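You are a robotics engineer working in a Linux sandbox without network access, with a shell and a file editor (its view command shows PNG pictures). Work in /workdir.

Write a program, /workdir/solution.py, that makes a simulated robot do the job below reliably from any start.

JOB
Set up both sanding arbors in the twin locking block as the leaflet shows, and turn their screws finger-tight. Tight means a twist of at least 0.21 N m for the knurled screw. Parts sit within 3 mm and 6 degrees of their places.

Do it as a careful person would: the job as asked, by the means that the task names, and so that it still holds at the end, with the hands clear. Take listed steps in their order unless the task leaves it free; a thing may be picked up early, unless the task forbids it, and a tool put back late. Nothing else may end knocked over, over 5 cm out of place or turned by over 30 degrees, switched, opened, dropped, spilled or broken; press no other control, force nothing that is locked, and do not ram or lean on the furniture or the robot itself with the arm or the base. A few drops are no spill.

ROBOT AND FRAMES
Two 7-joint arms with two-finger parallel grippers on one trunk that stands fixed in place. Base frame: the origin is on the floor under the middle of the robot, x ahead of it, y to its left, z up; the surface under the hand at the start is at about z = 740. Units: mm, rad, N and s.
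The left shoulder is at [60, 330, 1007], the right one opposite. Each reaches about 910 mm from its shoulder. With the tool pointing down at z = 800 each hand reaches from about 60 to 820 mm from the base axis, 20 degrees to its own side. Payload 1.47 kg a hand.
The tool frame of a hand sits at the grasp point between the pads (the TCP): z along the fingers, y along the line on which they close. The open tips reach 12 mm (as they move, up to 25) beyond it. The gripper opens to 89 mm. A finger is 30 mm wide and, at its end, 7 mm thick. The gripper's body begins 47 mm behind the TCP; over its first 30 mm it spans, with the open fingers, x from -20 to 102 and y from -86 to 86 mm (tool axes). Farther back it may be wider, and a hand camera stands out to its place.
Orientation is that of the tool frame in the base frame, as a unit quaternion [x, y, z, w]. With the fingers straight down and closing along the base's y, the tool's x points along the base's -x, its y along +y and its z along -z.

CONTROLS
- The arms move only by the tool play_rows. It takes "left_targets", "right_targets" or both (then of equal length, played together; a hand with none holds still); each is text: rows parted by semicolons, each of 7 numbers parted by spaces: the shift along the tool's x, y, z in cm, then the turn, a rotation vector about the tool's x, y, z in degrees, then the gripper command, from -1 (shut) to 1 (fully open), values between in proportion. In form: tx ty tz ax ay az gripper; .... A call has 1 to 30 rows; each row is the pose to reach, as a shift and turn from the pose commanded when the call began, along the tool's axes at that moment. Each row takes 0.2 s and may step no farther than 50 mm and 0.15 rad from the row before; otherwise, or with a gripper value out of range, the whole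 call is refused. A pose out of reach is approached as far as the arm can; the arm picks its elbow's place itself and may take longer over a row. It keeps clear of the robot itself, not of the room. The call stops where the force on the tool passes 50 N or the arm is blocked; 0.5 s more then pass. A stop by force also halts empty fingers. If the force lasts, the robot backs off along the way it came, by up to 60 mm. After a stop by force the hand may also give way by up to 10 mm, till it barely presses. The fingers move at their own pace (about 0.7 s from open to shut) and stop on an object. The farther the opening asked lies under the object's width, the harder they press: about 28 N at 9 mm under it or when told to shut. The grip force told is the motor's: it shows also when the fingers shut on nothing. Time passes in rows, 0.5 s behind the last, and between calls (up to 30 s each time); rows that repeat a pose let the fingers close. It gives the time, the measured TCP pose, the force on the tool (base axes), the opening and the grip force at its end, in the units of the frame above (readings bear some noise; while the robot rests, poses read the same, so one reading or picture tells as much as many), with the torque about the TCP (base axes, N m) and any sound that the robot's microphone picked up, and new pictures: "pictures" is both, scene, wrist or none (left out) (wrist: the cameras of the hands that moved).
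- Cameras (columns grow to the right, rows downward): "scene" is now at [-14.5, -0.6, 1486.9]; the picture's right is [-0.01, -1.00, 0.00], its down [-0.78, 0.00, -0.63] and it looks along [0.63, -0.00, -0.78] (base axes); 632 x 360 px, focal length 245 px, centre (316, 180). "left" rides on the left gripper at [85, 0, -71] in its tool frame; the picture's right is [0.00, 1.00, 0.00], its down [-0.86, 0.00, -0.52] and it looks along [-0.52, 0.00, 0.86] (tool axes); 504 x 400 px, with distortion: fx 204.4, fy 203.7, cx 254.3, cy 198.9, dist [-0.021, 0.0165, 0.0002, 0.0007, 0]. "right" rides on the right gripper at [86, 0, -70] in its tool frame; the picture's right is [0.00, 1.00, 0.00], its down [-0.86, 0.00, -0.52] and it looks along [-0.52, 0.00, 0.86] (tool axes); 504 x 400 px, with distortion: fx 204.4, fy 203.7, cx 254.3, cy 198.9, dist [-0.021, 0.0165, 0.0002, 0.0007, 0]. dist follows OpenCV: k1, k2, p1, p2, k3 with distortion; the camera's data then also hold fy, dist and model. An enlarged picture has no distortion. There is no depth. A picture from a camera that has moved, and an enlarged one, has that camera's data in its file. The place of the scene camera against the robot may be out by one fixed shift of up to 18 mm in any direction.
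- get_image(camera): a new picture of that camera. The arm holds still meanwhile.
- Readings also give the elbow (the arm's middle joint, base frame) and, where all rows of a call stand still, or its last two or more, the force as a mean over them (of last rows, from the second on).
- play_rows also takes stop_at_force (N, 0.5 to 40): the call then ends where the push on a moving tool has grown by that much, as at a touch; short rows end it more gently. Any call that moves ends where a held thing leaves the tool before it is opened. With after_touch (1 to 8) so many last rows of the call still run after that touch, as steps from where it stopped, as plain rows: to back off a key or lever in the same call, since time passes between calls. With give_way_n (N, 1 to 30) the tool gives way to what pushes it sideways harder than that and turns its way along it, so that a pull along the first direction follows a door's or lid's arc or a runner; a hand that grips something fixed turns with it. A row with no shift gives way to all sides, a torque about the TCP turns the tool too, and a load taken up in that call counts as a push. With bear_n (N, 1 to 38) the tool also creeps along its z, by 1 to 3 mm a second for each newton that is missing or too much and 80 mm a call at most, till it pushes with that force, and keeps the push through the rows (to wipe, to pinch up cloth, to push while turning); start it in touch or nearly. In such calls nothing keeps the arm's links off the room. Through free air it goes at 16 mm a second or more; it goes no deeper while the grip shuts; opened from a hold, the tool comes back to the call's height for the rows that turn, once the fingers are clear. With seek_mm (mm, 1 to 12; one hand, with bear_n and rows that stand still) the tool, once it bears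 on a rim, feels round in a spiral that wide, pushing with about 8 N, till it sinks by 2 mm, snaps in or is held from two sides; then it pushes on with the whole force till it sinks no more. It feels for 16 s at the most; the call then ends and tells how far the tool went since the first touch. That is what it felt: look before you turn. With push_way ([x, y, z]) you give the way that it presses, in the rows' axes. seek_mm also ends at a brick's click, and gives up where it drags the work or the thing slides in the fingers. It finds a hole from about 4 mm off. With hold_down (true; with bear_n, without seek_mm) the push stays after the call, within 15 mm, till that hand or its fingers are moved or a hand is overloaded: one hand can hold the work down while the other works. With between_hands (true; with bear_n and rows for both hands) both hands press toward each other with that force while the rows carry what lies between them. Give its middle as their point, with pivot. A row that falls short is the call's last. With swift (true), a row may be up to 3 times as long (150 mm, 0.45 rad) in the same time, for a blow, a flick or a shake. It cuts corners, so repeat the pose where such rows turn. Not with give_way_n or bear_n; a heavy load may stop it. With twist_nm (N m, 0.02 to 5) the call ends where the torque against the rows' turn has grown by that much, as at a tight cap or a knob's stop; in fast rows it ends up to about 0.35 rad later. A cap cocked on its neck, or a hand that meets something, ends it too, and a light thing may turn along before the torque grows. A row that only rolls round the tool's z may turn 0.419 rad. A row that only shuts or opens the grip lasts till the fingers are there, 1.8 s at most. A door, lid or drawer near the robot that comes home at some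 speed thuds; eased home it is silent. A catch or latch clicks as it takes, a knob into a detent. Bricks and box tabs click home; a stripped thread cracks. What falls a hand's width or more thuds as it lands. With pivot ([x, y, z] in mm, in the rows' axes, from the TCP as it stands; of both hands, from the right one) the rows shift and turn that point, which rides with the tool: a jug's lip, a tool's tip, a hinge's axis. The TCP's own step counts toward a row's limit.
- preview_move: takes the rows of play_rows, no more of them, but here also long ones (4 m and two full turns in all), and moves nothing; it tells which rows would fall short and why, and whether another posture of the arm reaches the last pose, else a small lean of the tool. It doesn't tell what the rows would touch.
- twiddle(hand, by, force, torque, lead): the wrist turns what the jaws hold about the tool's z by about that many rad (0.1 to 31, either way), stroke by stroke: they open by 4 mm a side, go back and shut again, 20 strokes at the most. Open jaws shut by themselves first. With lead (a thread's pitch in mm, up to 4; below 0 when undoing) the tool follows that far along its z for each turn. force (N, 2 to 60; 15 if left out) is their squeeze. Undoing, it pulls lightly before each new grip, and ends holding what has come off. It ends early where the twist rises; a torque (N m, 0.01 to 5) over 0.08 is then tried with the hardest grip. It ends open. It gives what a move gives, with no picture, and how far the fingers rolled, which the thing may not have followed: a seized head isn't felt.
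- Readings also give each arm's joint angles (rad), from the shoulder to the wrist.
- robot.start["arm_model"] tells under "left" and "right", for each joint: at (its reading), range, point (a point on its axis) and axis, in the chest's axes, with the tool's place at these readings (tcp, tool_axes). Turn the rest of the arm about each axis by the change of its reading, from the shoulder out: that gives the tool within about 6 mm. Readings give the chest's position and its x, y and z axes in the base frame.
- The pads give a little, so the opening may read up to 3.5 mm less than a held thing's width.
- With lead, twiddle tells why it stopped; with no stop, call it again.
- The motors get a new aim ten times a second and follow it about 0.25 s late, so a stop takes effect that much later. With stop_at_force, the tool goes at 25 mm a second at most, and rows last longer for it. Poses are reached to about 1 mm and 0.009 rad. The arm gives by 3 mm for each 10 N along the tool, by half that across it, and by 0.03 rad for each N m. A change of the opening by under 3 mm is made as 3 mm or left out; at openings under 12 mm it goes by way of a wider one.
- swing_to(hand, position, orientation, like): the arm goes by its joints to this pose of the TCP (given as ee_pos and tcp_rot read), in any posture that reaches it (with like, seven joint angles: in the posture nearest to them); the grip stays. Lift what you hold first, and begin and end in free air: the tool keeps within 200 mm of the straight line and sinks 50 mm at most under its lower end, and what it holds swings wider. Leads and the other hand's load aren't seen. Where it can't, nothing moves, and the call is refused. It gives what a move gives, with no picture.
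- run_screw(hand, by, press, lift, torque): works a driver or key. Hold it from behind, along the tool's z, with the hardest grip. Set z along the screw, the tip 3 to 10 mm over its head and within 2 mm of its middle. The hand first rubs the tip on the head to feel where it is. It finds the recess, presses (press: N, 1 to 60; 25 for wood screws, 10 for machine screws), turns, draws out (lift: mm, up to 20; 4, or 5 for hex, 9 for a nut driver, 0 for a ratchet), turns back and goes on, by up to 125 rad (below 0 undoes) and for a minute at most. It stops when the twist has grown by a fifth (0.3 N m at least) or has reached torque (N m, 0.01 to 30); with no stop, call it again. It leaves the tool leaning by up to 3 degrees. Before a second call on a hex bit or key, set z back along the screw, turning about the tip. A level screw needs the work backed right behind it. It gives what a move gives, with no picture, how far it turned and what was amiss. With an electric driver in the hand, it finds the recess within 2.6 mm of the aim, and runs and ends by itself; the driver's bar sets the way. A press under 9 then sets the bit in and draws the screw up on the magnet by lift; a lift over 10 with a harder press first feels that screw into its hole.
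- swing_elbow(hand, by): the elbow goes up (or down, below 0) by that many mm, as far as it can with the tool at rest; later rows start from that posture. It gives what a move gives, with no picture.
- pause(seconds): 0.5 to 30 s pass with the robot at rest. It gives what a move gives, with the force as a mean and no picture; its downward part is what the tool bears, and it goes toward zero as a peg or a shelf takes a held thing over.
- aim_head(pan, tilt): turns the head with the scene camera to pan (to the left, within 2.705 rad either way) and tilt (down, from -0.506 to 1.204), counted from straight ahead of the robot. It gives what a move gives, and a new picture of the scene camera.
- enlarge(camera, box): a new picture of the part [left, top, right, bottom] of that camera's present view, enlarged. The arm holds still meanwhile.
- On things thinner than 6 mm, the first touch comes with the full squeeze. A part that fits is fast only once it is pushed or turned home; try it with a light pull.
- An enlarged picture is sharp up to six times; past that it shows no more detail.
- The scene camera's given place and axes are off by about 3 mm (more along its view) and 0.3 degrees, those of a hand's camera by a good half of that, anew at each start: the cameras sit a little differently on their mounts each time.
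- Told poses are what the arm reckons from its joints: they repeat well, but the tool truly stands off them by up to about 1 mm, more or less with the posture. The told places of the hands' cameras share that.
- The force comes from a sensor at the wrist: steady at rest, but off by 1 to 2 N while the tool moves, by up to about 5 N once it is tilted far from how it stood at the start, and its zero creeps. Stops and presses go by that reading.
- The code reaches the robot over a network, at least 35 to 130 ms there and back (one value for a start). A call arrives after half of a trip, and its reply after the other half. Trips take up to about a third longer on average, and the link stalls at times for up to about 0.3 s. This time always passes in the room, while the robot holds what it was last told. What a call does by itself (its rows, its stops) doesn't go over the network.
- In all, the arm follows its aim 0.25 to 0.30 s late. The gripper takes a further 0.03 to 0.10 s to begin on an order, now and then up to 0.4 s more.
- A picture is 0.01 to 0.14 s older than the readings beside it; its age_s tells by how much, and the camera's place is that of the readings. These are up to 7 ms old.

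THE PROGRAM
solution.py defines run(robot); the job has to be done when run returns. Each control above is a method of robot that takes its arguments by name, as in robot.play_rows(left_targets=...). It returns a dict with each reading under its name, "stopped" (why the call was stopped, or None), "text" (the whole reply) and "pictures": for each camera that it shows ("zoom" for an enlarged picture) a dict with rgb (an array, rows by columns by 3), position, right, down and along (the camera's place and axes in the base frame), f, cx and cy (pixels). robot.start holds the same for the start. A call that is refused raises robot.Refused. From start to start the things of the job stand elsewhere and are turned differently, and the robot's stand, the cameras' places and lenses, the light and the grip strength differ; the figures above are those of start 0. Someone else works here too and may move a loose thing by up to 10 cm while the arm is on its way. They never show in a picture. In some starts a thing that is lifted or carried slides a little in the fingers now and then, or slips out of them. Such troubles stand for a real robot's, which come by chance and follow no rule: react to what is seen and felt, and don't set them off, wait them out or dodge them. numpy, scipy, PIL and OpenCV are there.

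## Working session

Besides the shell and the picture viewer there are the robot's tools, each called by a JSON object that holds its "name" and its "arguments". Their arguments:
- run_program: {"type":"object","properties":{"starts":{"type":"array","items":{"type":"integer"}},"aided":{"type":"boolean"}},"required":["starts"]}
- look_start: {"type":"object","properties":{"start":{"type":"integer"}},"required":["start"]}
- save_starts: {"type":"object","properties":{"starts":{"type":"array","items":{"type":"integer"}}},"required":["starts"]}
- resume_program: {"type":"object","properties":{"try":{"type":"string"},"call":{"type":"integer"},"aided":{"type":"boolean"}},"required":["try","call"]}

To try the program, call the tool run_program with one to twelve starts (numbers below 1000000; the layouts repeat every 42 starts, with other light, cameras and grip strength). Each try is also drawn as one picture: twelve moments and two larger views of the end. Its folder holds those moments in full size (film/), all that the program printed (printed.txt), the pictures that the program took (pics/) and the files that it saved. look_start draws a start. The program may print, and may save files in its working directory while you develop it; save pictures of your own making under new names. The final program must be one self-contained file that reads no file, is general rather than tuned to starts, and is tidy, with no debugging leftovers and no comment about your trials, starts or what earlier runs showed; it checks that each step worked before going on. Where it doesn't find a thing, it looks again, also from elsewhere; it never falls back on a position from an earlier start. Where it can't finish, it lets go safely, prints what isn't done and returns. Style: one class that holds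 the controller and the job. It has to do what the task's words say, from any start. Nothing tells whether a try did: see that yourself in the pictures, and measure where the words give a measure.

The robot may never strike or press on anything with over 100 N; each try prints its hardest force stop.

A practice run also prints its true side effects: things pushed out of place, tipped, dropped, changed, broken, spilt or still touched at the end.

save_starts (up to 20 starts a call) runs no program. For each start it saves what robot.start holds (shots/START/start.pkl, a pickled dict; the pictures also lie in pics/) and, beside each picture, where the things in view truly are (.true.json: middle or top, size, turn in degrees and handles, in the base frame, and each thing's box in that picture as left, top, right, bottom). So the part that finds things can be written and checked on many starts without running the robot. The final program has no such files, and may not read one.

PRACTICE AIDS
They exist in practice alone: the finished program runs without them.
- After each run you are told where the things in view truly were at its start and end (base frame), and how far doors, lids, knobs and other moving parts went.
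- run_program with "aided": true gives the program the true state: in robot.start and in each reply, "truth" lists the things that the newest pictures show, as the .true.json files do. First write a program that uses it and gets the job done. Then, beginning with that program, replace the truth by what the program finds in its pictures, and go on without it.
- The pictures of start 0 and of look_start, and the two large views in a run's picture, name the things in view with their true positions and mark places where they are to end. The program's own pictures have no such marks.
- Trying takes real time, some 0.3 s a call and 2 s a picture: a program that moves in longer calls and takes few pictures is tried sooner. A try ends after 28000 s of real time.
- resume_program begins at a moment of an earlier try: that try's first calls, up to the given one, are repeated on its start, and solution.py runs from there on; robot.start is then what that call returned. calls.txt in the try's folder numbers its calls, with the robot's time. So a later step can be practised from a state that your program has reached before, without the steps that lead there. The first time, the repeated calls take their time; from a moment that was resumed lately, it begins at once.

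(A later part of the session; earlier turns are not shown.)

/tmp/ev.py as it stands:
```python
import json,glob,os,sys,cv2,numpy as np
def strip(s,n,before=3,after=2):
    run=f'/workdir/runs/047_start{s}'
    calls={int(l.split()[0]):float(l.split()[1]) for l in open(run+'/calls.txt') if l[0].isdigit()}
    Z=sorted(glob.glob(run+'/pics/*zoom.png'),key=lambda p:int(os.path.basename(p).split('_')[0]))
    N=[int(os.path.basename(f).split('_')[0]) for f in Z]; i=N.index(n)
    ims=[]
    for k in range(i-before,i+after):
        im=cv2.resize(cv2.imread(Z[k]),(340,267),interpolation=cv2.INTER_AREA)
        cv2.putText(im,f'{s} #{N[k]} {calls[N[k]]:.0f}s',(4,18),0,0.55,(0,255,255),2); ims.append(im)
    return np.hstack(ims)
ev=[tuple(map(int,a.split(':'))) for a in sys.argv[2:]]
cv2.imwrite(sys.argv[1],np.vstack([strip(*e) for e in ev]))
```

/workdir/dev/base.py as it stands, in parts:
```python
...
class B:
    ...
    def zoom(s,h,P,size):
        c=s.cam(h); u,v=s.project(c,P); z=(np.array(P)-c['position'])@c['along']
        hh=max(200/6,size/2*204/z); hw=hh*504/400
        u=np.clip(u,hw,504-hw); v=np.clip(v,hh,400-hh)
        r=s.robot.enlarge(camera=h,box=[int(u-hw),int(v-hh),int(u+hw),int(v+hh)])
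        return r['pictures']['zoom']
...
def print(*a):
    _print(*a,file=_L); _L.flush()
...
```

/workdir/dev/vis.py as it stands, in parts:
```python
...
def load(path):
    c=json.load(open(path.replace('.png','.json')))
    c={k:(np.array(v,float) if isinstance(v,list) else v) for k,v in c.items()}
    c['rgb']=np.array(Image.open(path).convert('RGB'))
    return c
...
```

{"name": "run_program", "arguments": {"starts": [114,115,116,117,118,119,120,121,122,123,124,125]}}

```text
start 114: the program ran to its end; ended at 1266 s after 616 calls; force stops 0; side effects: none; picture: runs/054_start114/film.png
truly, at the start (base frame, mm): long arbor middle [613.0, 266.0, 835.0], turned -61.0 degrees; black distance ring middle [492.0, -73.0, 747.0], turned 60.0 degrees; guide bearing middle [423.0, 138.0, 746.0], turned 103.0 degrees; silver distance ring middle [529.0, -205.0, 744.0], turned 86.0 degrees; red sanding drum middle [430.0, -317.0, 750.0], turned 106.0 degrees; cup washer middle [506.0, 80.0, 745.0], turned 80.0 degrees; long arbor middle [692.0, 310.0, 835.0], turned -36.0 degrees; silver distance ring middle [416.0, 19.0, 744.0], turned 104.0 degrees; blue sanding drum middle [453.0, -220.0, 750.0], turned 91.0 degrees; silver distance ring middle [456.0, -138.0, 744.0], turned 98.0 degrees; green polishing drum middle [536.0, -302.0, 749.0], turned 88.0 degrees; cup washer middle [482.0, 6.0, 745.0], turned 90.0 degrees; knurled screw middle [640.0, -266.0, 764.0], turned 113.0 degrees; knurled screw middle [663.0, -321.0, 764.0], turned 113.0 degrees; screw stand middle [652.0, -293.0, 753.0], turned -67.0 degrees; arbor leaflet middle [787.0, -17.0, 953.0], turned -90.0 degrees
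truly, at the end (base frame, mm): long arbor middle [598.0, -83.0, 843.0], turned -92.0 degrees; black distance ring middle [598.0, 49.0, 877.0], turned 56.0 degrees; guide bearing middle [598.0, 50.0, 891.0], turned 97.0 degrees; silver distance ring middle [599.0, -83.0, 874.0], turned 87.0 degrees; red sanding drum middle [598.0, 49.0, 916.0], turned 122.0 degrees; cup washer middle [599.0, -83.0, 930.0], turned 54.0 degrees; long arbor middle [598.0, 49.0, 843.0], turned -92.0 degrees; silver distance ring middle [598.0, 49.0, 901.0], turned 113.0 degrees; blue sanding drum middle [599.0, -83.0, 889.0], turned 90.0 degrees; silver distance ring middle [599.0, -83.0, 903.0], turned 82.0 degrees; green polishing drum middle [599.0, -83.0, 916.0], turned 91.0 degrees; cup washer middle [598.0, 49.0, 930.0], turned 77.0 degrees; knurled screw middle [598.0, 49.0, 934.0], turned 33.0 degrees; knurled screw middle [598.0, -83.0, 934.0], turned -10.0 degrees; brown mailer left inner wall middle [348.0, -524.0, 741.0], turned to 0.0 degrees (shut 90.0, open 0.0); left sprung finger middle [537.0, 620.0, 849.0], turned to -0.0 degrees (shut 0.0, open 16.0)
truly, parts that move: left sprung finger turns from 0 (shut) to 16 (open) degrees: -0 at the start, -0 to -0 on the way, -0 at the end; brown mailer left inner wall turns from 90 (shut) to 0 (open) degrees: 0 at the start, 0 to 0 on the way, 0 at the end; brown mailer left wall top turns from 90 (shut) to 0 (open) degrees: 0 at the start, 0 to 0 on the way, 0 at the end; brown mailer left lid wing turns from 90 (shut) to 0 (open) degrees: 0 at the start, 0 to 0 on the way, 0 at the end

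start 115: the program ran to its end; ended at 1162 s after 570 calls; force stops 0; side effects: none; picture: runs/054_start115/film.png
truly, at the start (base frame, mm): long arbor middle [533.0, 305.0, 835.0], turned -99.0 degrees; black distance ring middle [489.0, -82.0, 747.0], turned 61.0 degrees; guide bearing middle [520.0, 169.0, 746.0], turned 100.0 degrees; silver distance ring middle [501.0, -162.0, 744.0], turned 88.0 degrees; red sanding drum middle [427.0, -318.0, 750.0], turned 77.0 degrees; cup washer middle [502.0, 97.0, 745.0], turned 90.0 degrees; long arbor middle [622.0, 290.0, 835.0], turned -74.0 degrees; silver distance ring middle [443.0, 50.0, 744.0], turned 61.0 degrees; blue sanding drum middle [448.0, -233.0, 750.0], turned 92.0 degrees; silver distance ring middle [428.0, -125.0, 744.0], turned 104.0 degrees; green polishing drum middle [529.0, -288.0, 749.0], turned 88.0 degrees; cup washer middle [505.0, -21.0, 745.0], turned 91.0 degrees; knurled screw middle [608.0, -281.0, 764.0], turned 113.0 degrees; knurled screw middle [632.0, -336.0, 764.0], turned 113.0 degrees; arbor stand middle [578.0, 298.0, 780.0], turned -99.0 degrees; scrap tray middle [518.0, 473.0, 755.0], turned -90.0 degrees
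truly, at the end (base frame, mm): long arbor middle [598.0, -83.0, 843.0], turned -92.0 degrees; black distance ring middle [598.0, 48.0, 877.0], turned 54.0 degrees; guide bearing middle [598.0, 48.0, 891.0], turned 91.0 degrees; silver distance ring middle [598.0, -83.0, 874.0], turned 84.0 degrees; red sanding drum middle [598.0, 48.0, 916.0], turned 98.0 degrees; cup washer middle [597.0, 48.0, 930.0], turned 80.0 degrees; long arbor middle [598.0, 48.0, 843.0], turned -92.0 degrees; silver distance ring middle [598.0, 48.0, 901.0], turned 66.0 degrees; blue sanding drum middle [598.0, -82.0, 889.0], turned 125.0 degrees; silver distance ring middle [598.0, -82.0, 903.0], turned 89.0 degrees; green polishing drum middle [597.0, -83.0, 916.0], turned 93.0 degrees; cup washer middle [598.0, -82.0, 930.0], turned 77.0 degrees; knurled screw middle [598.0, 48.0, 934.0], turned 45.0 degrees; knurled screw middle [598.0, -83.0, 934.0], turned -3.0 degrees; brown mailer left inner wall middle [348.0, -524.0, 741.0], turned to 0.0 degrees (shut 90.0, open 0.0); scrap tray middle [518.0, 473.0, 755.0], turned -90.0 degrees
truly, parts that move: left sprung finger turns from 0 (shut) to 16 (open) degrees: -0 at the start, -0 to -0 on the way, -0 at the end; brown mailer left inner wall turns from 90 (shut) to 0 (open) degrees: 0 at the start, 0 to 0 on the way, 0 at the end; brown mailer left wall top turns from 90 (shut) to 0 (open) degrees: 0 at the start, 0 to 0 on the way, 0 at the end; brown mailer left lid wing turns from 90 (shut) to 0 (open) degrees: 0 at the start, 0 to 0 on the way, 0 at the end

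start 116: the program ran to its end; ended at 1280 s after 568 calls; force stops 0; side effects: none; picture: runs/054_start116/film.png
truly, at the start (base frame, mm): long arbor middle [491.0, 238.0, 835.0], turned -100.0 degrees; black distance ring middle [558.0, -109.0, 747.0], turned 76.0 degrees; guide bearing middle [495.0, 53.0, 746.0], turned 84.0 degrees; silver distance ring middle [517.0, -212.0, 744.0], turned 79.0 degrees; red sanding drum middle [497.0, -358.0, 750.0], turned 99.0 degrees; cup washer middle [612.0, 106.0, 745.0], turned 111.0 degrees; long arbor middle [580.0, 223.0, 835.0], turned -75.0 degrees; silver distance ring middle [476.0, -27.0, 744.0], turned 86.0 degrees; blue sanding drum middle [479.0, -280.0, 750.0], turned 85.0 degrees; silver distance ring middle [463.0, -93.0, 744.0], turned 104.0 degrees; green polishing drum middle [634.0, -285.0, 749.0], turned 91.0 degrees; cup washer middle [544.0, -14.0, 745.0], turned 71.0 degrees; knurled screw middle [709.0, -262.0, 764.0], turned 103.0 degrees; knurled screw middle [723.0, -320.0, 764.0], turned 103.0 degrees; arbor stand middle [536.0, 230.0, 780.0], turned -100.0 degrees; scrap tray middle [568.0, 423.0, 755.0], turned -90.0 degrees
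truly, at the end (base frame, mm): long arbor middle [648.0, -133.0, 843.0], turned -92.0 degrees; black distance ring middle [648.0, 0.0, 877.0], turned 76.0 degrees; guide bearing middle [648.0, 0.0, 891.0], turned 99.0 degrees; silver distance ring middle [648.0, -133.0, 874.0], turned 130.0 degrees; red sanding drum middle [648.0, 0.0, 916.0], turned 111.0 degrees; cup washer middle [648.0, -1.0, 930.0], turned 30.0 degrees; long arbor middle [648.0, 0.0, 843.0], turned -92.0 degrees; silver distance ring middle [648.0, 0.0, 901.0], turned 84.0 degrees; blue sanding drum middle [648.0, -133.0, 889.0], turned 105.0 degrees; silver distance ring middle [648.0, -133.0, 903.0], turned 76.0 degrees; green polishing drum middle [648.0, -133.0, 916.0], turned 85.0 degrees; cup washer middle [648.0, -133.0, 930.0], turned 33.0 degrees; knurled screw middle [648.0, 0.0, 934.0], turned -9.0 degrees; knurled screw middle [648.0, -133.0, 934.0], turned -127.0 degrees; left sprung finger middle [587.0, 570.0, 849.0], turned to -0.0 degrees (shut 0.0, open 16.0); brown mailer left inner wall middle [398.0, -574.0, 741.0], turned to 0.0 degrees (shut 90.0, open 0.0)
truly, parts that move: left sprung finger turns from 0 (shut) to 16 (open) degrees: -0 at the start, -0 to -0 on the way, -0 at the end; brown mailer left inner wall turns from 90 (shut) to 0 (open) degrees: 0 at the start, 0 to 0 on the way, 0 at the end

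start 117: the program ran to its end; ended at 1390 s after 699 calls; force stops 0; side effects: none; picture: runs/054_start117/film.png
truly, at the start (base frame, mm): long arbor middle [459.0, 270.0, 835.0], turned -115.0 degrees; black distance ring middle [505.0, -47.0, 747.0], turned 85.0 degrees; guide bearing middle [414.0, 122.0, 746.0], turned 82.0 degrees; silver distance ring middle [504.0, -152.0, 744.0], turned 98.0 degrees; red sanding drum middle [531.0, -341.0, 750.0], turned 92.0 degrees; cup washer middle [490.0, 96.0, 745.0], turned 76.0 degrees; long arbor middle [540.0, 232.0, 835.0], turned -90.0 degrees; silver distance ring middle [430.0, 30.0, 744.0], turned 103.0 degrees; blue sanding drum middle [433.0, -134.0, 750.0], turned 77.0 degrees; silver distance ring middle [415.0, -31.0, 744.0], turned 76.0 degrees; green polishing drum middle [535.0, -245.0, 749.0], turned 80.0 degrees; cup washer middle [493.0, 43.0, 745.0], turned 90.0 degrees; knurled screw middle [645.0, -226.0, 764.0], turned 83.0 degrees; knurled screw middle [638.0, -286.0, 764.0], turned 83.0 degrees; arbor stand middle [500.0, 251.0, 780.0], turned -115.0 degrees; scrap tray middle [518.0, 473.0, 755.0], turned -90.0 degrees
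truly, at the end (base frame, mm): long arbor middle [598.0, -83.0, 843.0], turned -92.0 degrees; black distance ring middle [598.0, 49.0, 877.0], turned 115.0 degrees; guide bearing middle [598.0, 49.0, 891.0], turned 79.0 degrees; silver distance ring middle [598.0, -83.0, 874.0], turned 92.0 degrees; red sanding drum middle [597.0, 49.0, 916.0], turned 93.0 degrees; cup washer middle [597.0, 49.0, 930.0], turned 118.0 degrees; long arbor middle [598.0, 49.0, 843.0], turned -92.0 degrees; silver distance ring middle [597.0, 49.0, 901.0], turned 98.0 degrees; blue sanding drum middle [598.0, -83.0, 889.0], turned 47.0 degrees; silver distance ring middle [598.0, -83.0, 903.0], turned 42.0 degrees; green polishing drum middle [598.0, -83.0, 916.0], turned 44.0 degrees; cup washer middle [598.0, -83.0, 930.0], turned 49.0 degrees; knurled screw middle [598.0, 49.0, 934.0], turned -2.0 degrees; knurled screw middle [598.0, -83.0, 934.0], turned -42.0 degrees; brown mailer left inner wall middle [348.0, -524.0, 741.0], turned to 0.0 degrees (shut 90.0, open 0.0); arbor stand middle [500.0, 251.0, 780.0], turned -115.0 degrees
truly, parts that move: left sprung finger turns from 0 (shut) to 16 (open) degrees: -0 at the start, -0 to -0 on the way, -0 at the end; brown mailer left inner wall turns from 90 (shut) to 0 (open) degrees: 0 at the start, 0 to 0 on the way, 0 at the end; brown mailer left wall top turns from 90 (shut) to 0 (open) degrees: 0 at the start, 0 to 0 on the way, 0 at the end

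start 118: the program ran to its end; ended at 1225 s after 586 calls; force stops 0; side effects: none; picture: runs/054_start118/film.png
truly, at the start (base frame, mm): long arbor middle [502.0, 269.0, 835.0], turned -93.0 degrees; black distance ring middle [508.0, -68.0, 747.0], turned 66.0 degrees; guide bearing middle [446.0, 132.0, 746.0], turned 86.0 degrees; silver distance ring middle [505.0, -137.0, 744.0], turned 119.0 degrees; red sanding drum middle [450.0, -304.0, 750.0], turned 109.0 degrees; cup washer middle [524.0, 154.0, 745.0], turned 69.0 degrees; long arbor middle [592.0, 264.0, 835.0], turned -68.0 degrees; silver distance ring middle [426.0, 66.0, 744.0], turned 107.0 degrees; blue sanding drum middle [429.0, -154.0, 750.0], turned 91.0 degrees; silver distance ring middle [439.0, -9.0, 744.0], turned 64.0 degrees; green polishing drum middle [528.0, -267.0, 749.0], turned 90.0 degrees; cup washer middle [511.0, 79.0, 745.0], turned 89.0 degrees; knurled screw middle [601.0, -204.0, 764.0], turned 109.0 degrees; knurled screw middle [621.0, -261.0, 764.0], turned 109.0 degrees; arbor stand middle [547.0, 266.0, 780.0], turned -93.0 degrees; screw stand middle [611.0, -232.0, 753.0], turned -71.0 degrees
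truly, at the end (base frame, mm): long arbor middle [598.0, -82.0, 843.0], turned -92.0 degrees; black distance ring middle [598.0, 49.0, 877.0], turned 63.0 degrees; guide bearing middle [598.0, 49.0, 891.0], turned 51.0 degrees; silver distance ring middle [598.0, -82.0, 874.0], turned 108.0 degrees; red sanding drum middle [598.0, 49.0, 916.0], turned 122.0 degrees; cup washer middle [598.0, -82.0, 930.0], turned 144.0 degrees; long arbor middle [598.0, 49.0, 843.0], turned -92.0 degrees; silver distance ring middle [598.0, 49.0, 901.0], turned 108.0 degrees; blue sanding drum middle [598.0, -82.0, 889.0], turned 75.0 degrees; silver distance ring middle [598.0, -82.0, 903.0], turned 31.0 degrees; green polishing drum middle [598.0, -82.0, 916.0], turned 53.0 degrees; cup washer middle [598.0, 49.0, 930.0], turned 79.0 degrees; knurled screw middle [598.0, 49.0, 934.0], turned 46.0 degrees; knurled screw middle [598.0, -82.0, 934.0], turned -20.0 degrees; brown mailer left inner wall middle [348.0, -524.0, 741.0], turned to 0.0 degrees (shut 90.0, open 0.0); left sprung finger middle [537.0, 620.0, 849.0], turned to -0.0 degrees (shut 0.0, open 16.0)
truly, parts that move: left sprung finger turns from 0 (shut) to 16 (open) degrees: -0 at the start, -0 to -0 on the way, -0 at the end; brown mailer left inner wall turns from 90 (shut) to 0 (open) degrees: 0 at the start, 0 to 0 on the way, 0 at the end; brown mailer left wall top turns from 90 (shut) to 0 (open) degrees: 0 at the start, 0 to 0 on the way, 0 at the end

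start 119: the program ran to its end; ended at 1186 s after 582 calls; force stops 0; side effects: none; picture: runs/054_start119/film.png
truly, at the start (base frame, mm): long arbor middle [491.0, 286.0, 835.0], turned -126.0 degrees; black distance ring middle [507.0, -61.0, 747.0], turned 104.0 degrees; guide bearing middle [421.0, 127.0, 746.0], turned 94.0 degrees; silver distance ring middle [497.0, -177.0, 744.0], turned 82.0 degrees; red sanding drum middle [444.0, -334.0, 750.0], turned 105.0 degrees; cup washer middle [517.0, 98.0, 745.0], turned 74.0 degrees; long arbor middle [564.0, 234.0, 835.0], turned -101.0 degrees; silver distance ring middle [452.0, 59.0, 744.0], turned 56.0 degrees; blue sanding drum middle [422.0, -167.0, 750.0], turned 103.0 degrees; silver distance ring middle [433.0, -67.0, 744.0], turned 85.0 degrees; green polishing drum middle [532.0, -241.0, 749.0], turned 88.0 degrees; cup washer middle [515.0, 40.0, 745.0], turned 87.0 degrees; knurled screw middle [641.0, -271.0, 764.0], turned 94.0 degrees; knurled screw middle [645.0, -331.0, 764.0], turned 94.0 degrees; arbor stand middle [528.0, 260.0, 780.0], turned -126.0 degrees; scrap tray middle [518.0, 473.0, 755.0], turned -90.0 degrees
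truly, at the end (base frame, mm): long arbor middle [598.0, -82.0, 843.0], turned -93.0 degrees; black distance ring middle [598.0, 50.0, 877.0], turned 131.0 degrees; guide bearing middle [598.0, 50.0, 891.0], turned 91.0 degrees; silver distance ring middle [598.0, -82.0, 874.0], turned 101.0 degrees; red sanding drum middle [598.0, 50.0, 916.0], turned 124.0 degrees; cup washer middle [598.0, -82.0, 930.0], turned 43.0 degrees; long arbor middle [598.0, 50.0, 843.0], turned -92.0 degrees; silver distance ring middle [598.0, 50.0, 901.0], turned 56.0 degrees; blue sanding drum middle [598.0, -82.0, 889.0], turned 91.0 degrees; silver distance ring middle [598.0, -82.0, 903.0], turned 57.0 degrees; green polishing drum middle [598.0, -82.0, 916.0], turned 81.0 degrees; cup washer middle [598.0, 50.0, 930.0], turned 60.0 degrees; knurled screw middle [598.0, 50.0, 934.0], turned 1.0 degrees; knurled screw middle [598.0, -82.0, 934.0], turned -31.0 degrees; brown mailer left inner wall middle [348.0, -524.0, 741.0], turned to 0.0 degrees (shut 90.0, open 0.0); left sprung finger middle [537.0, 620.0, 849.0], turned to -0.0 degrees (shut 0.0, open 16.0)
truly, parts that move: left sprung finger turns from 0 (shut) to 16 (open) degrees: -0 at the start, -0 to -0 on the way, -0 at the end; brown mailer left inner wall turns from 90 (shut) to 0 (open) degrees: 0 at the start, 0 to 0 on the way, 0 at the end; brown mailer left wall top turns from 90 (shut) to 0 (open) degrees: 0 at the start, 0 to 0 on the way, 0 at the end; brown mailer left lid wing turns from 90 (shut) to 0 (open) degrees: 0 at the start, 0 to 0 on the way, 0 at the end

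start 120: the program ran to its end; ended at 1200 s after 585 calls; force stops 0; side effects: none; picture: runs/054_start120/film.png
truly, at the start (base frame, mm): long arbor middle [603.0, 277.0, 835.0], turned -62.0 degrees; black distance ring middle [508.0, -56.0, 747.0], turned 74.0 degrees; guide bearing middle [433.0, 124.0, 746.0], turned 71.0 degrees; silver distance ring middle [509.0, -151.0, 744.0], turned 97.0 degrees; red sanding drum middle [447.0, -317.0, 750.0], turned 67.0 degrees; cup washer middle [553.0, 167.0, 745.0], turned 113.0 degrees; long arbor middle [683.0, 318.0, 835.0], turned -37.0 degrees; silver distance ring middle [442.0, 35.0, 744.0], turned 67.0 degrees; blue sanding drum middle [437.0, -144.0, 750.0], turned 84.0 degrees; silver distance ring middle [415.0, -25.0, 744.0], turned 79.0 degrees; green polishing drum middle [466.0, -235.0, 749.0], turned 90.0 degrees; cup washer middle [503.0, 6.0, 745.0], turned 77.0 degrees; knurled screw middle [604.0, -202.0, 764.0], turned 93.0 degrees; knurled screw middle [607.0, -262.0, 764.0], turned 93.0 degrees; arbor stand middle [643.0, 297.0, 780.0], turned -62.0 degrees; screw stand middle [605.0, -232.0, 753.0], turned -87.0 degrees
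truly, at the end (base frame, mm): long arbor middle [598.0, -83.0, 843.0], turned -92.0 degrees; black distance ring middle [598.0, 50.0, 877.0], turned 100.0 degrees; guide bearing middle [598.0, 50.0, 891.0], turned 69.0 degrees; silver distance ring middle [598.0, -83.0, 874.0], turned 88.0 degrees; red sanding drum middle [598.0, 50.0, 916.0], turned 79.0 degrees; cup washer middle [598.0, 49.0, 930.0], turned 48.0 degrees; long arbor middle [598.0, 50.0, 843.0], turned -91.0 degrees; silver distance ring middle [598.0, 49.0, 901.0], turned 69.0 degrees; blue sanding drum middle [598.0, -83.0, 889.0], turned 67.0 degrees; silver distance ring middle [598.0, -83.0, 903.0], turned 45.0 degrees; green polishing drum middle [598.0, -83.0, 916.0], turned 80.0 degrees; cup washer middle [598.0, -83.0, 930.0], turned 38.0 degrees; knurled screw middle [598.0, 50.0, 934.0], turned 40.0 degrees; knurled screw middle [598.0, -83.0, 934.0], turned -38.0 degrees; brown mailer left inner wall middle [348.0, -524.0, 741.0], turned to 0.0 degrees (shut 90.0, open 0.0); left sprung finger middle [537.0, 620.0, 849.0], turned to -0.0 degrees (shut 0.0, open 16.0)
truly, parts that move: left sprung finger turns from 0 (shut) to 16 (open) degrees: -0 at the start, -0 to -0 on the way, -0 at the end; brown mailer left inner wall turns from 90 (shut) to 0 (open) degrees: 0 at the start, 0 to 0 on the way, 0 at the end; brown mailer left wall top turns from 90 (shut) to 0 (open) degrees: 0 at the start, 0 to 0 on the way, 0 at the end

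start 121: the program ran to its end; ended at 1202 s after 576 calls; force stops 0; side effects: none; picture: runs/054_start121/film.png
truly, at the start (base frame, mm): long arbor middle [576.0, 288.0, 835.0], turned -73.0 degrees; black distance ring middle [504.0, -65.0, 747.0], turned 105.0 degrees; guide bearing middle [429.0, 106.0, 746.0], turned 117.0 degrees; silver distance ring middle [509.0, -173.0, 744.0], turned 61.0 degrees; red sanding drum middle [430.0, -295.0, 750.0], turned 83.0 degrees; cup washer middle [511.0, 77.0, 745.0], turned 83.0 degrees; long arbor middle [662.0, 315.0, 835.0], turned -48.0 degrees; silver distance ring middle [422.0, 18.0, 744.0], turned 99.0 degrees; blue sanding drum middle [439.0, -194.0, 750.0], turned 88.0 degrees; silver distance ring middle [431.0, -41.0, 744.0], turned 90.0 degrees; green polishing drum middle [540.0, -313.0, 749.0], turned 84.0 degrees; cup washer middle [491.0, 19.0, 745.0], turned 104.0 degrees; knurled screw middle [644.0, -235.0, 764.0], turned 111.0 degrees; knurled screw middle [665.0, -291.0, 764.0], turned 111.0 degrees; screw stand middle [654.0, -263.0, 753.0], turned -69.0 degrees; arbor stand middle [619.0, 301.0, 780.0], turned -73.0 degrees
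truly, at the end (base frame, mm): long arbor middle [598.0, -82.0, 843.0], turned -92.0 degrees; black distance ring middle [598.0, 49.0, 877.0], turned 122.0 degrees; guide bearing middle [598.0, 49.0, 891.0], turned 114.0 degrees; silver distance ring middle [598.0, -82.0, 874.0], turned 59.0 degrees; red sanding drum middle [598.0, 49.0, 916.0], turned 94.0 degrees; cup washer middle [598.0, 49.0, 930.0], turned 74.0 degrees; long arbor middle [598.0, 49.0, 843.0], turned -92.0 degrees; silver distance ring middle [598.0, 49.0, 901.0], turned 21.0 degrees; blue sanding drum middle [598.0, -82.0, 889.0], turned 69.0 degrees; silver distance ring middle [598.0, -82.0, 903.0], turned 66.0 degrees; green polishing drum middle [598.0, -82.0, 916.0], turned 91.0 degrees; cup washer middle [598.0, -82.0, 930.0], turned 70.0 degrees; knurled screw middle [598.0, 49.0, 934.0], turned 26.0 degrees; knurled screw middle [598.0, -82.0, 934.0], turned 33.0 degrees; brown mailer left inner wall middle [348.0, -524.0, 741.0], turned to 0.0 degrees (shut 90.0, open 0.0); left sprung finger middle [537.0, 620.0, 849.0], turned to -0.0 degrees (shut 0.0, open 16.0)
truly, parts that move: left sprung finger turns from 0 (shut) to 16 (open) degrees: -0 at the start, -0 to -0 on the way, -0 at the end; brown mailer left inner wall turns from 90 (shut) to 0 (open) degrees: 0 at the start, 0 to 0 on the way, 0 at the end; brown mailer left wall top turns from 90 (shut) to 0 (open) degrees: 0 at the start, 0 to 0 on the way, 0 at the end

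start 122: the program ran to its end; ended at 1256 s after 602 calls; force stops 0; side effects: none; picture: runs/054_start122/film.png
truly, at the start (base frame, mm): long arbor middle [518.0, 222.0, 835.0], turned -91.0 degrees; black distance ring middle [515.0, -79.0, 747.0], turned 95.0 degrees; guide bearing middle [427.0, 129.0, 746.0], turned 71.0 degrees; silver distance ring middle [531.0, -176.0, 744.0], turned 63.0 degrees; red sanding drum middle [444.0, -312.0, 750.0], turned 92.0 degrees; cup washer middle [504.0, 118.0, 745.0], turned 78.0 degrees; long arbor middle [608.0, 221.0, 835.0], turned -66.0 degrees; silver distance ring middle [433.0, 53.0, 744.0], turned 99.0 degrees; blue sanding drum middle [434.0, -158.0, 750.0], turned 85.0 degrees; silver distance ring middle [438.0, -28.0, 744.0], turned 85.0 degrees; green polishing drum middle [552.0, -319.0, 749.0], turned 93.0 degrees; cup washer middle [488.0, 27.0, 745.0], turned 80.0 degrees; knurled screw middle [648.0, -260.0, 764.0], turned 84.0 degrees; knurled screw middle [641.0, -320.0, 764.0], turned 84.0 degrees; screw stand middle [645.0, -290.0, 753.0], turned -96.0 degrees; arbor stand middle [563.0, 221.0, 780.0], turned -91.0 degrees
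truly, at the end (base frame, mm): long arbor middle [598.0, -83.0, 843.0], turned -92.0 degrees; black distance ring middle [598.0, 49.0, 877.0], turned 106.0 degrees; guide bearing middle [598.0, 49.0, 891.0], turned 68.0 degrees; silver distance ring middle [598.0, -83.0, 874.0], turned 54.0 degrees; red sanding drum middle [598.0, 49.0, 916.0], turned 110.0 degrees; cup washer middle [598.0, 49.0, 930.0], turned -42.0 degrees; long arbor middle [598.0, 49.0, 843.0], turned -92.0 degrees; silver distance ring middle [598.0, 49.0, 901.0], turned 102.0 degrees; blue sanding drum middle [598.0, -83.0, 889.0], turned 72.0 degrees; silver distance ring middle [598.0, -83.0, 903.0], turned 90.0 degrees; green polishing drum middle [598.0, -83.0, 916.0], turned 95.0 degrees; cup washer middle [598.0, -83.0, 930.0], turned 40.0 degrees; knurled screw middle [598.0, 49.0, 934.0], turned -14.0 degrees; knurled screw middle [598.0, -83.0, 934.0], turned -39.0 degrees; brown mailer left inner wall middle [348.0, -524.0, 741.0], turned to 0.0 degrees (shut 90.0, open 0.0); left sprung finger middle [537.0, 620.0, 849.0], turned to -0.0 degrees (shut 0.0, open 16.0)
truly, parts that move: left sprung finger turns from 0 (shut) to 16 (open) degrees: -0 at the start, -0 to -0 on the way, -0 at the end; brown mailer left inner wall turns from 90 (shut) to 0 (open) degrees: 0 at the start, 0 to 0 on the way, 0 at the end; brown mailer left wall top turns from 90 (shut) to 0 (open) degrees: 0 at the start, 0 to 0 on the way, 0 at the end; brown mailer left lid wing turns from 90 (shut) to 0 (open) degrees: 0 at the start, 0 to 0 on the way, 0 at the end

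start 123: the program ran to its end; ended at 1219 s after 587 calls; force stops 0; side effects: none; picture: runs/054_start123/film.png
truly, at the start (base frame, mm): long arbor middle [498.0, 266.0, 835.0], turned -116.0 degrees; black distance ring middle [492.0, -64.0, 747.0], turned 120.0 degrees; guide bearing middle [449.0, 118.0, 746.0], turned 87.0 degrees; silver distance ring middle [504.0, -133.0, 744.0], turned 72.0 degrees; red sanding drum middle [421.0, -314.0, 750.0], turned 100.0 degrees; cup washer middle [517.0, 108.0, 745.0], turned 83.0 degrees; long arbor middle [579.0, 226.0, 835.0], turned -91.0 degrees; silver distance ring middle [428.0, 18.0, 744.0], turned 106.0 degrees; blue sanding drum middle [445.0, -207.0, 750.0], turned 91.0 degrees; silver distance ring middle [433.0, -46.0, 744.0], turned 90.0 degrees; green polishing drum middle [545.0, -252.0, 749.0], turned 122.0 degrees; cup washer middle [517.0, 47.0, 745.0], turned 91.0 degrees; knurled screw middle [641.0, -211.0, 764.0], turned 98.0 degrees; knurled screw middle [649.0, -270.0, 764.0], turned 98.0 degrees; screw stand middle [645.0, -241.0, 753.0], turned -82.0 degrees; arbor stand middle [539.0, 246.0, 780.0], turned -116.0 degrees
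truly, at the end (base frame, mm): long arbor middle [598.0, -82.0, 843.0], turned -92.0 degrees; black distance ring middle [598.0, 49.0, 877.0], turned 115.0 degrees; guide bearing middle [598.0, 49.0, 891.0], turned 96.0 degrees; silver distance ring middle [598.0, -82.0, 874.0], turned 64.0 degrees; red sanding drum middle [598.0, 49.0, 916.0], turned 110.0 degrees; cup washer middle [598.0, 49.0, 930.0], turned 59.0 degrees; long arbor middle [598.0, 49.0, 843.0], turned -92.0 degrees; silver distance ring middle [598.0, 49.0, 901.0], turned 84.0 degrees; blue sanding drum middle [598.0, -82.0, 889.0], turned 86.0 degrees; silver distance ring middle [598.0, -82.0, 903.0], turned 63.0 degrees; green polishing drum middle [598.0, -82.0, 916.0], turned 105.0 degrees; cup washer middle [598.0, -82.0, 930.0], turned 52.0 degrees; knurled screw middle [598.0, 49.0, 934.0], turned -2.0 degrees; knurled screw middle [598.0, -82.0, 934.0], turned -31.0 degrees; brown mailer left inner wall middle [348.0, -524.0, 741.0], turned to 0.0 degrees (shut 90.0, open 0.0); left sprung finger middle [537.0, 620.0, 849.0], turned to -0.0 degrees (shut 0.0, open 16.0)
truly, parts that move: left sprung finger turns from 0 (shut) to 16 (open) degrees: -0 at the start, -0 to -0 on the way, -0 at the end; brown mailer left inner wall turns from 90 (shut) to 0 (open) degrees: 0 at the start, 0 to 0 on the way, 0 at the end; brown mailer left wall top turns from 90 (shut) to 0 (open) degrees: 0 at the start, 0 to 0 on the way, 0 at the end

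start 124: the program ran to its end; ended at 1242 s after 584 calls; force stops 0; side effects: none; picture: runs/054_start124/film.png
truly, at the start (base frame, mm): long arbor middle [494.0, 265.0, 835.0], turned -73.0 degrees; black distance ring middle [483.0, -43.0, 747.0], turned 93.0 degrees; guide bearing middle [444.0, 167.0, 746.0], turned 94.0 degrees; silver distance ring middle [507.0, -160.0, 744.0], turned 125.0 degrees; red sanding drum middle [446.0, -306.0, 750.0], turned 85.0 degrees; cup washer middle [448.0, 103.0, 745.0], turned 72.0 degrees; long arbor middle [580.0, 291.0, 835.0], turned -48.0 degrees; silver distance ring middle [516.0, 99.0, 744.0], turned 67.0 degrees; blue sanding drum middle [427.0, -226.0, 750.0], turned 89.0 degrees; silver distance ring middle [418.0, 31.0, 744.0], turned 52.0 degrees; green polishing drum middle [538.0, -298.0, 749.0], turned 88.0 degrees; cup washer middle [490.0, 34.0, 745.0], turned 100.0 degrees; knurled screw middle [680.0, -275.0, 764.0], turned 68.0 degrees; knurled screw middle [658.0, -331.0, 764.0], turned 68.0 degrees; arbor stand middle [537.0, 278.0, 780.0], turned -73.0 degrees; arbor leaflet middle [790.0, -8.0, 953.0], turned -90.0 degrees
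truly, at the end (base frame, mm): long arbor middle [598.0, -83.0, 843.0], turned -92.0 degrees; black distance ring middle [598.0, 49.0, 877.0], turned 86.0 degrees; guide bearing middle [598.0, 48.0, 891.0], turned 32.0 degrees; silver distance ring middle [598.0, -83.0, 874.0], turned 122.0 degrees; red sanding drum middle [598.0, 49.0, 916.0], turned 59.0 degrees; cup washer middle [598.0, 49.0, 930.0], turned 61.0 degrees; long arbor middle [598.0, 49.0, 843.0], turned -92.0 degrees; silver distance ring middle [598.0, 49.0, 901.0], turned 65.0 degrees; blue sanding drum middle [598.0, -83.0, 889.0], turned 105.0 degrees; silver distance ring middle [598.0, -83.0, 903.0], turned 19.0 degrees; green polishing drum middle [598.0, -83.0, 916.0], turned 94.0 degrees; cup washer middle [597.0, -83.0, 930.0], turned 66.0 degrees; knurled screw middle [598.0, -83.0, 934.0], turned -155.0 degrees; knurled screw middle [598.0, 49.0, 934.0], turned -4.0 degrees; brown mailer left inner wall middle [348.0, -524.0, 741.0], turned to 0.0 degrees (shut 90.0, open 0.0); left sprung finger middle [537.0, 620.0, 849.0], turned to -0.0 degrees (shut 0.0, open 16.0)
truly, parts that move: left sprung finger turns from 0 (shut) to 16 (open) degrees: -0 at the start, -0 to -0 on the way, -0 at the end; brown mailer left inner wall turns from 90 (shut) to 0 (open) degrees: 0 at the start, 0 to 0 on the way, 0 at the end; brown mailer left wall top turns from 90 (shut) to 0 (open) degrees: 0 at the start, 0 to 0 on the way, 0 at the end; brown mailer left lid wing turns from 90 (shut) to 0 (open) degrees: 0 at the start, 0 to 0 on the way, 0 at the end

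start 125: the program ran to its end; ended at 1234 s after 595 calls; force stops 0; side effects: none; picture: runs/054_start125/film.png
truly, at the start (base frame, mm): long arbor middle [480.0, 244.0, 835.0], turned -80.0 degrees; black distance ring middle [499.0, -55.0, 747.0], turned 77.0 degrees; guide bearing middle [414.0, 150.0, 746.0], turned 90.0 degrees; silver distance ring middle [554.0, -183.0, 744.0], turned 87.0 degrees; red sanding drum middle [438.0, -310.0, 750.0], turned 95.0 degrees; cup washer middle [485.0, 120.0, 745.0], turned 75.0 degrees; long arbor middle [569.0, 259.0, 835.0], turned -55.0 degrees; silver distance ring middle [421.0, 18.0, 744.0], turned 62.0 degrees; blue sanding drum middle [446.0, -222.0, 750.0], turned 119.0 degrees; silver distance ring middle [429.0, -94.0, 744.0], turned 115.0 degrees; green polishing drum middle [545.0, -298.0, 749.0], turned 88.0 degrees; cup washer middle [486.0, 50.0, 745.0], turned 106.0 degrees; knurled screw middle [618.0, -219.0, 764.0], turned 109.0 degrees; knurled screw middle [637.0, -275.0, 764.0], turned 109.0 degrees; arbor stand middle [524.0, 251.0, 780.0], turned -80.0 degrees; screw stand middle [627.0, -247.0, 753.0], turned -71.0 degrees
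truly, at the end (base frame, mm): long arbor middle [598.0, -83.0, 843.0], turned -92.0 degrees; black distance ring middle [598.0, 49.0, 877.0], turned 73.0 degrees; guide bearing middle [598.0, 49.0, 891.0], turned 69.0 degrees; silver distance ring middle [598.0, -84.0, 874.0], turned -38.0 degrees; red sanding drum middle [598.0, 49.0, 916.0], turned 110.0 degrees; cup washer middle [598.0, 49.0, 930.0], turned 56.0 degrees; long arbor middle [598.0, 49.0, 843.0], turned -92.0 degrees; silver distance ring middle [598.0, 49.0, 901.0], turned 54.0 degrees; blue sanding drum middle [598.0, -84.0, 889.0], turned 137.0 degrees; silver distance ring middle [598.0, -83.0, 903.0], turned 95.0 degrees; green polishing drum middle [598.0, -83.0, 916.0], turned 91.0 degrees; cup washer middle [598.0, -84.0, 930.0], turned 66.0 degrees; knurled screw middle [598.0, 49.0, 934.0], turned 33.0 degrees; knurled screw middle [598.0, -83.0, 934.0], turned -18.0 degrees; brown mailer left inner wall middle [348.0, -524.0, 741.0], turned to 0.0 degrees (shut 90.0, open 0.0); left sprung finger middle [537.0, 620.0, 849.0], turned to -0.0 degrees (shut 0.0, open 16.0)
truly, parts that move: left sprung finger turns from 0 (shut) to 16 (open) degrees: -0 at the start, -0 to -0 on the way, -0 at the end; brown mailer left inner wall turns from 90 (shut) to 0 (open) degrees: 0 at the start, 0 to 0 on the way, 0 at the end; brown mailer left wall top turns from 90 (shut) to 0 (open) degrees: 0 at the start, 0 to 0 on the way, 0 at the end
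```

```bash
cd /workdir; cmp solution.py dev/final_v15.py && echo v15_in_place; cat runs/054_start*/printed.txt | wc -c; sed -i 's/047_start/054_start/' /tmp/ev.py; python3 - <<'E'
import json,glob,os
for s in range(114,126):
    run=f'/workdir/runs/054_start{s}'
    calls={int(l.split()[0]):float(l.split()[1]) for l in open(run+'/calls.txt') if l[0].isdigit()}
    Z=sorted(glob.glob(run+'/pics/*zoom.json'),key=lambda p:int(os.path.basename(p).split('_')[0]))
    ev=[]
    for f in Z:
        d=json.load(open(f)); n=int(os.path.basename(f).split('_')[0])
        if d['f']<340 and d['position'][2]>1150: ev.append((n,round(calls[n])))
    print(s,len(Z),'pics; overviews',ev)
E
```

```text
v15_in_place
0
114 97 pics; overviews [(9, 15), (12, 19), (16, 22), (19, 28), (24, 36), (29, 56), (362, 610), (365, 616)]
115 91 pics; overviews [(9, 16), (12, 19), (16, 22), (19, 29), (24, 36), (29, 53)]
116 86 pics; overviews [(9, 16), (12, 23)]
117 111 pics; overviews [(8, 14), (12, 18), (15, 21), (19, 27), (24, 34), (29, 53), (367, 592), (370, 596), (425, 690), (428, 701), (512, 831), (515, 835), (532, 864), (536, 870)]
118 91 pics; overviews [(9, 15), (12, 18), (16, 21), (19, 28), (24, 35), (29, 54)]
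119 92 pics; overviews [(8, 14), (12, 18), (15, 21), (19, 28), (24, 34), (29, 53)]
120 95 pics; overviews [(9, 16), (12, 19), (16, 22), (19, 28), (24, 36), (29, 56), (314, 521), (318, 526)]
121 90 pics; overviews [(9, 15), (12, 18), (16, 21), (19, 28), (24, 35), (29, 56)]
122 97 pics; overviews [(9, 16), (12, 19), (16, 22), (19, 29), (24, 36), (29, 57), (248, 418), (252, 425), (365, 608), (368, 615)]
123 91 pics; overviews [(9, 15), (12, 18), (16, 21), (19, 28), (24, 35), (29, 55)]
124 90 pics; overviews [(9, 16), (12, 19), (16, 22), (19, 29), (24, 36), (29, 56)]
125 94 pics; overviews [(9, 15), (12, 18), (16, 21), (19, 28), (24, 35), (29, 55), (294, 503), (298, 509)]
```

```bash
cd /workdir; python3 /tmp/ev.py /tmp/ev1.png 117:367 117:425 117:512 117:532; python3 /tmp/ev.py /tmp/ev2.png 114:362 120:314 122:248 122:365 125:294; for e in 114:362 117:367 117:425 117:512 117:532 120:314 122:248 122:365 125:294; do s=${e%:*}; n=${e#*:}; echo -n "$e: "; awk -v n=$n '$1>=n-17 && $1<=n {printf "%s%s ", substr($4,1,1), int($2)}' runs/054_start$s/calls.txt; echo; done
```

```text
114:362: p584 p585 p586 p589 p591 p593 p595 p596 e596 p598 p600 p603 e603 p604 p607 p608 p609 e609 
117:367: p564 p566 p568 p568 p572 p574 p575 p577 p578 e578 p579 p581 p584 e584 p585 p588 p590 p591 
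117:425: p655 p656 p657 p661 p664 p664 e664 p670 p675 p677 p680 e680 p681 p684 p685 p686 e686 p690 
117:512: p807 e807 p810 p812 p815 e815 p816 p819 p820 p821 e821 p824 p826 p827 p828 e828 p829 p831 
117:532: p834 p835 p841 p842 p843 p844 e844 p846 p851 p855 p856 p857 e857 p858 p861 p862 e862 p864 
120:314: e495 p496 p498 p501 p502 p503 p504 p507 p508 p509 p512 p512 e512 p514 p516 p519 e519 p520 
122:248: p387 p389 p390 p391 e391 p393 p396 p398 p400 p401 p402 p406 p408 p410 p413 p417 p418 e418 
122:365: p581 p582 p583 p587 p588 p590 p593 p594 e594 p596 p598 p601 e601 p602 p605 p606 p607 e607 
125:294: p477 e477 p478 p481 p483 p485 p485 p486 p489 p491 p494 p495 e495 p497 p499 p502 e502 p503 
```

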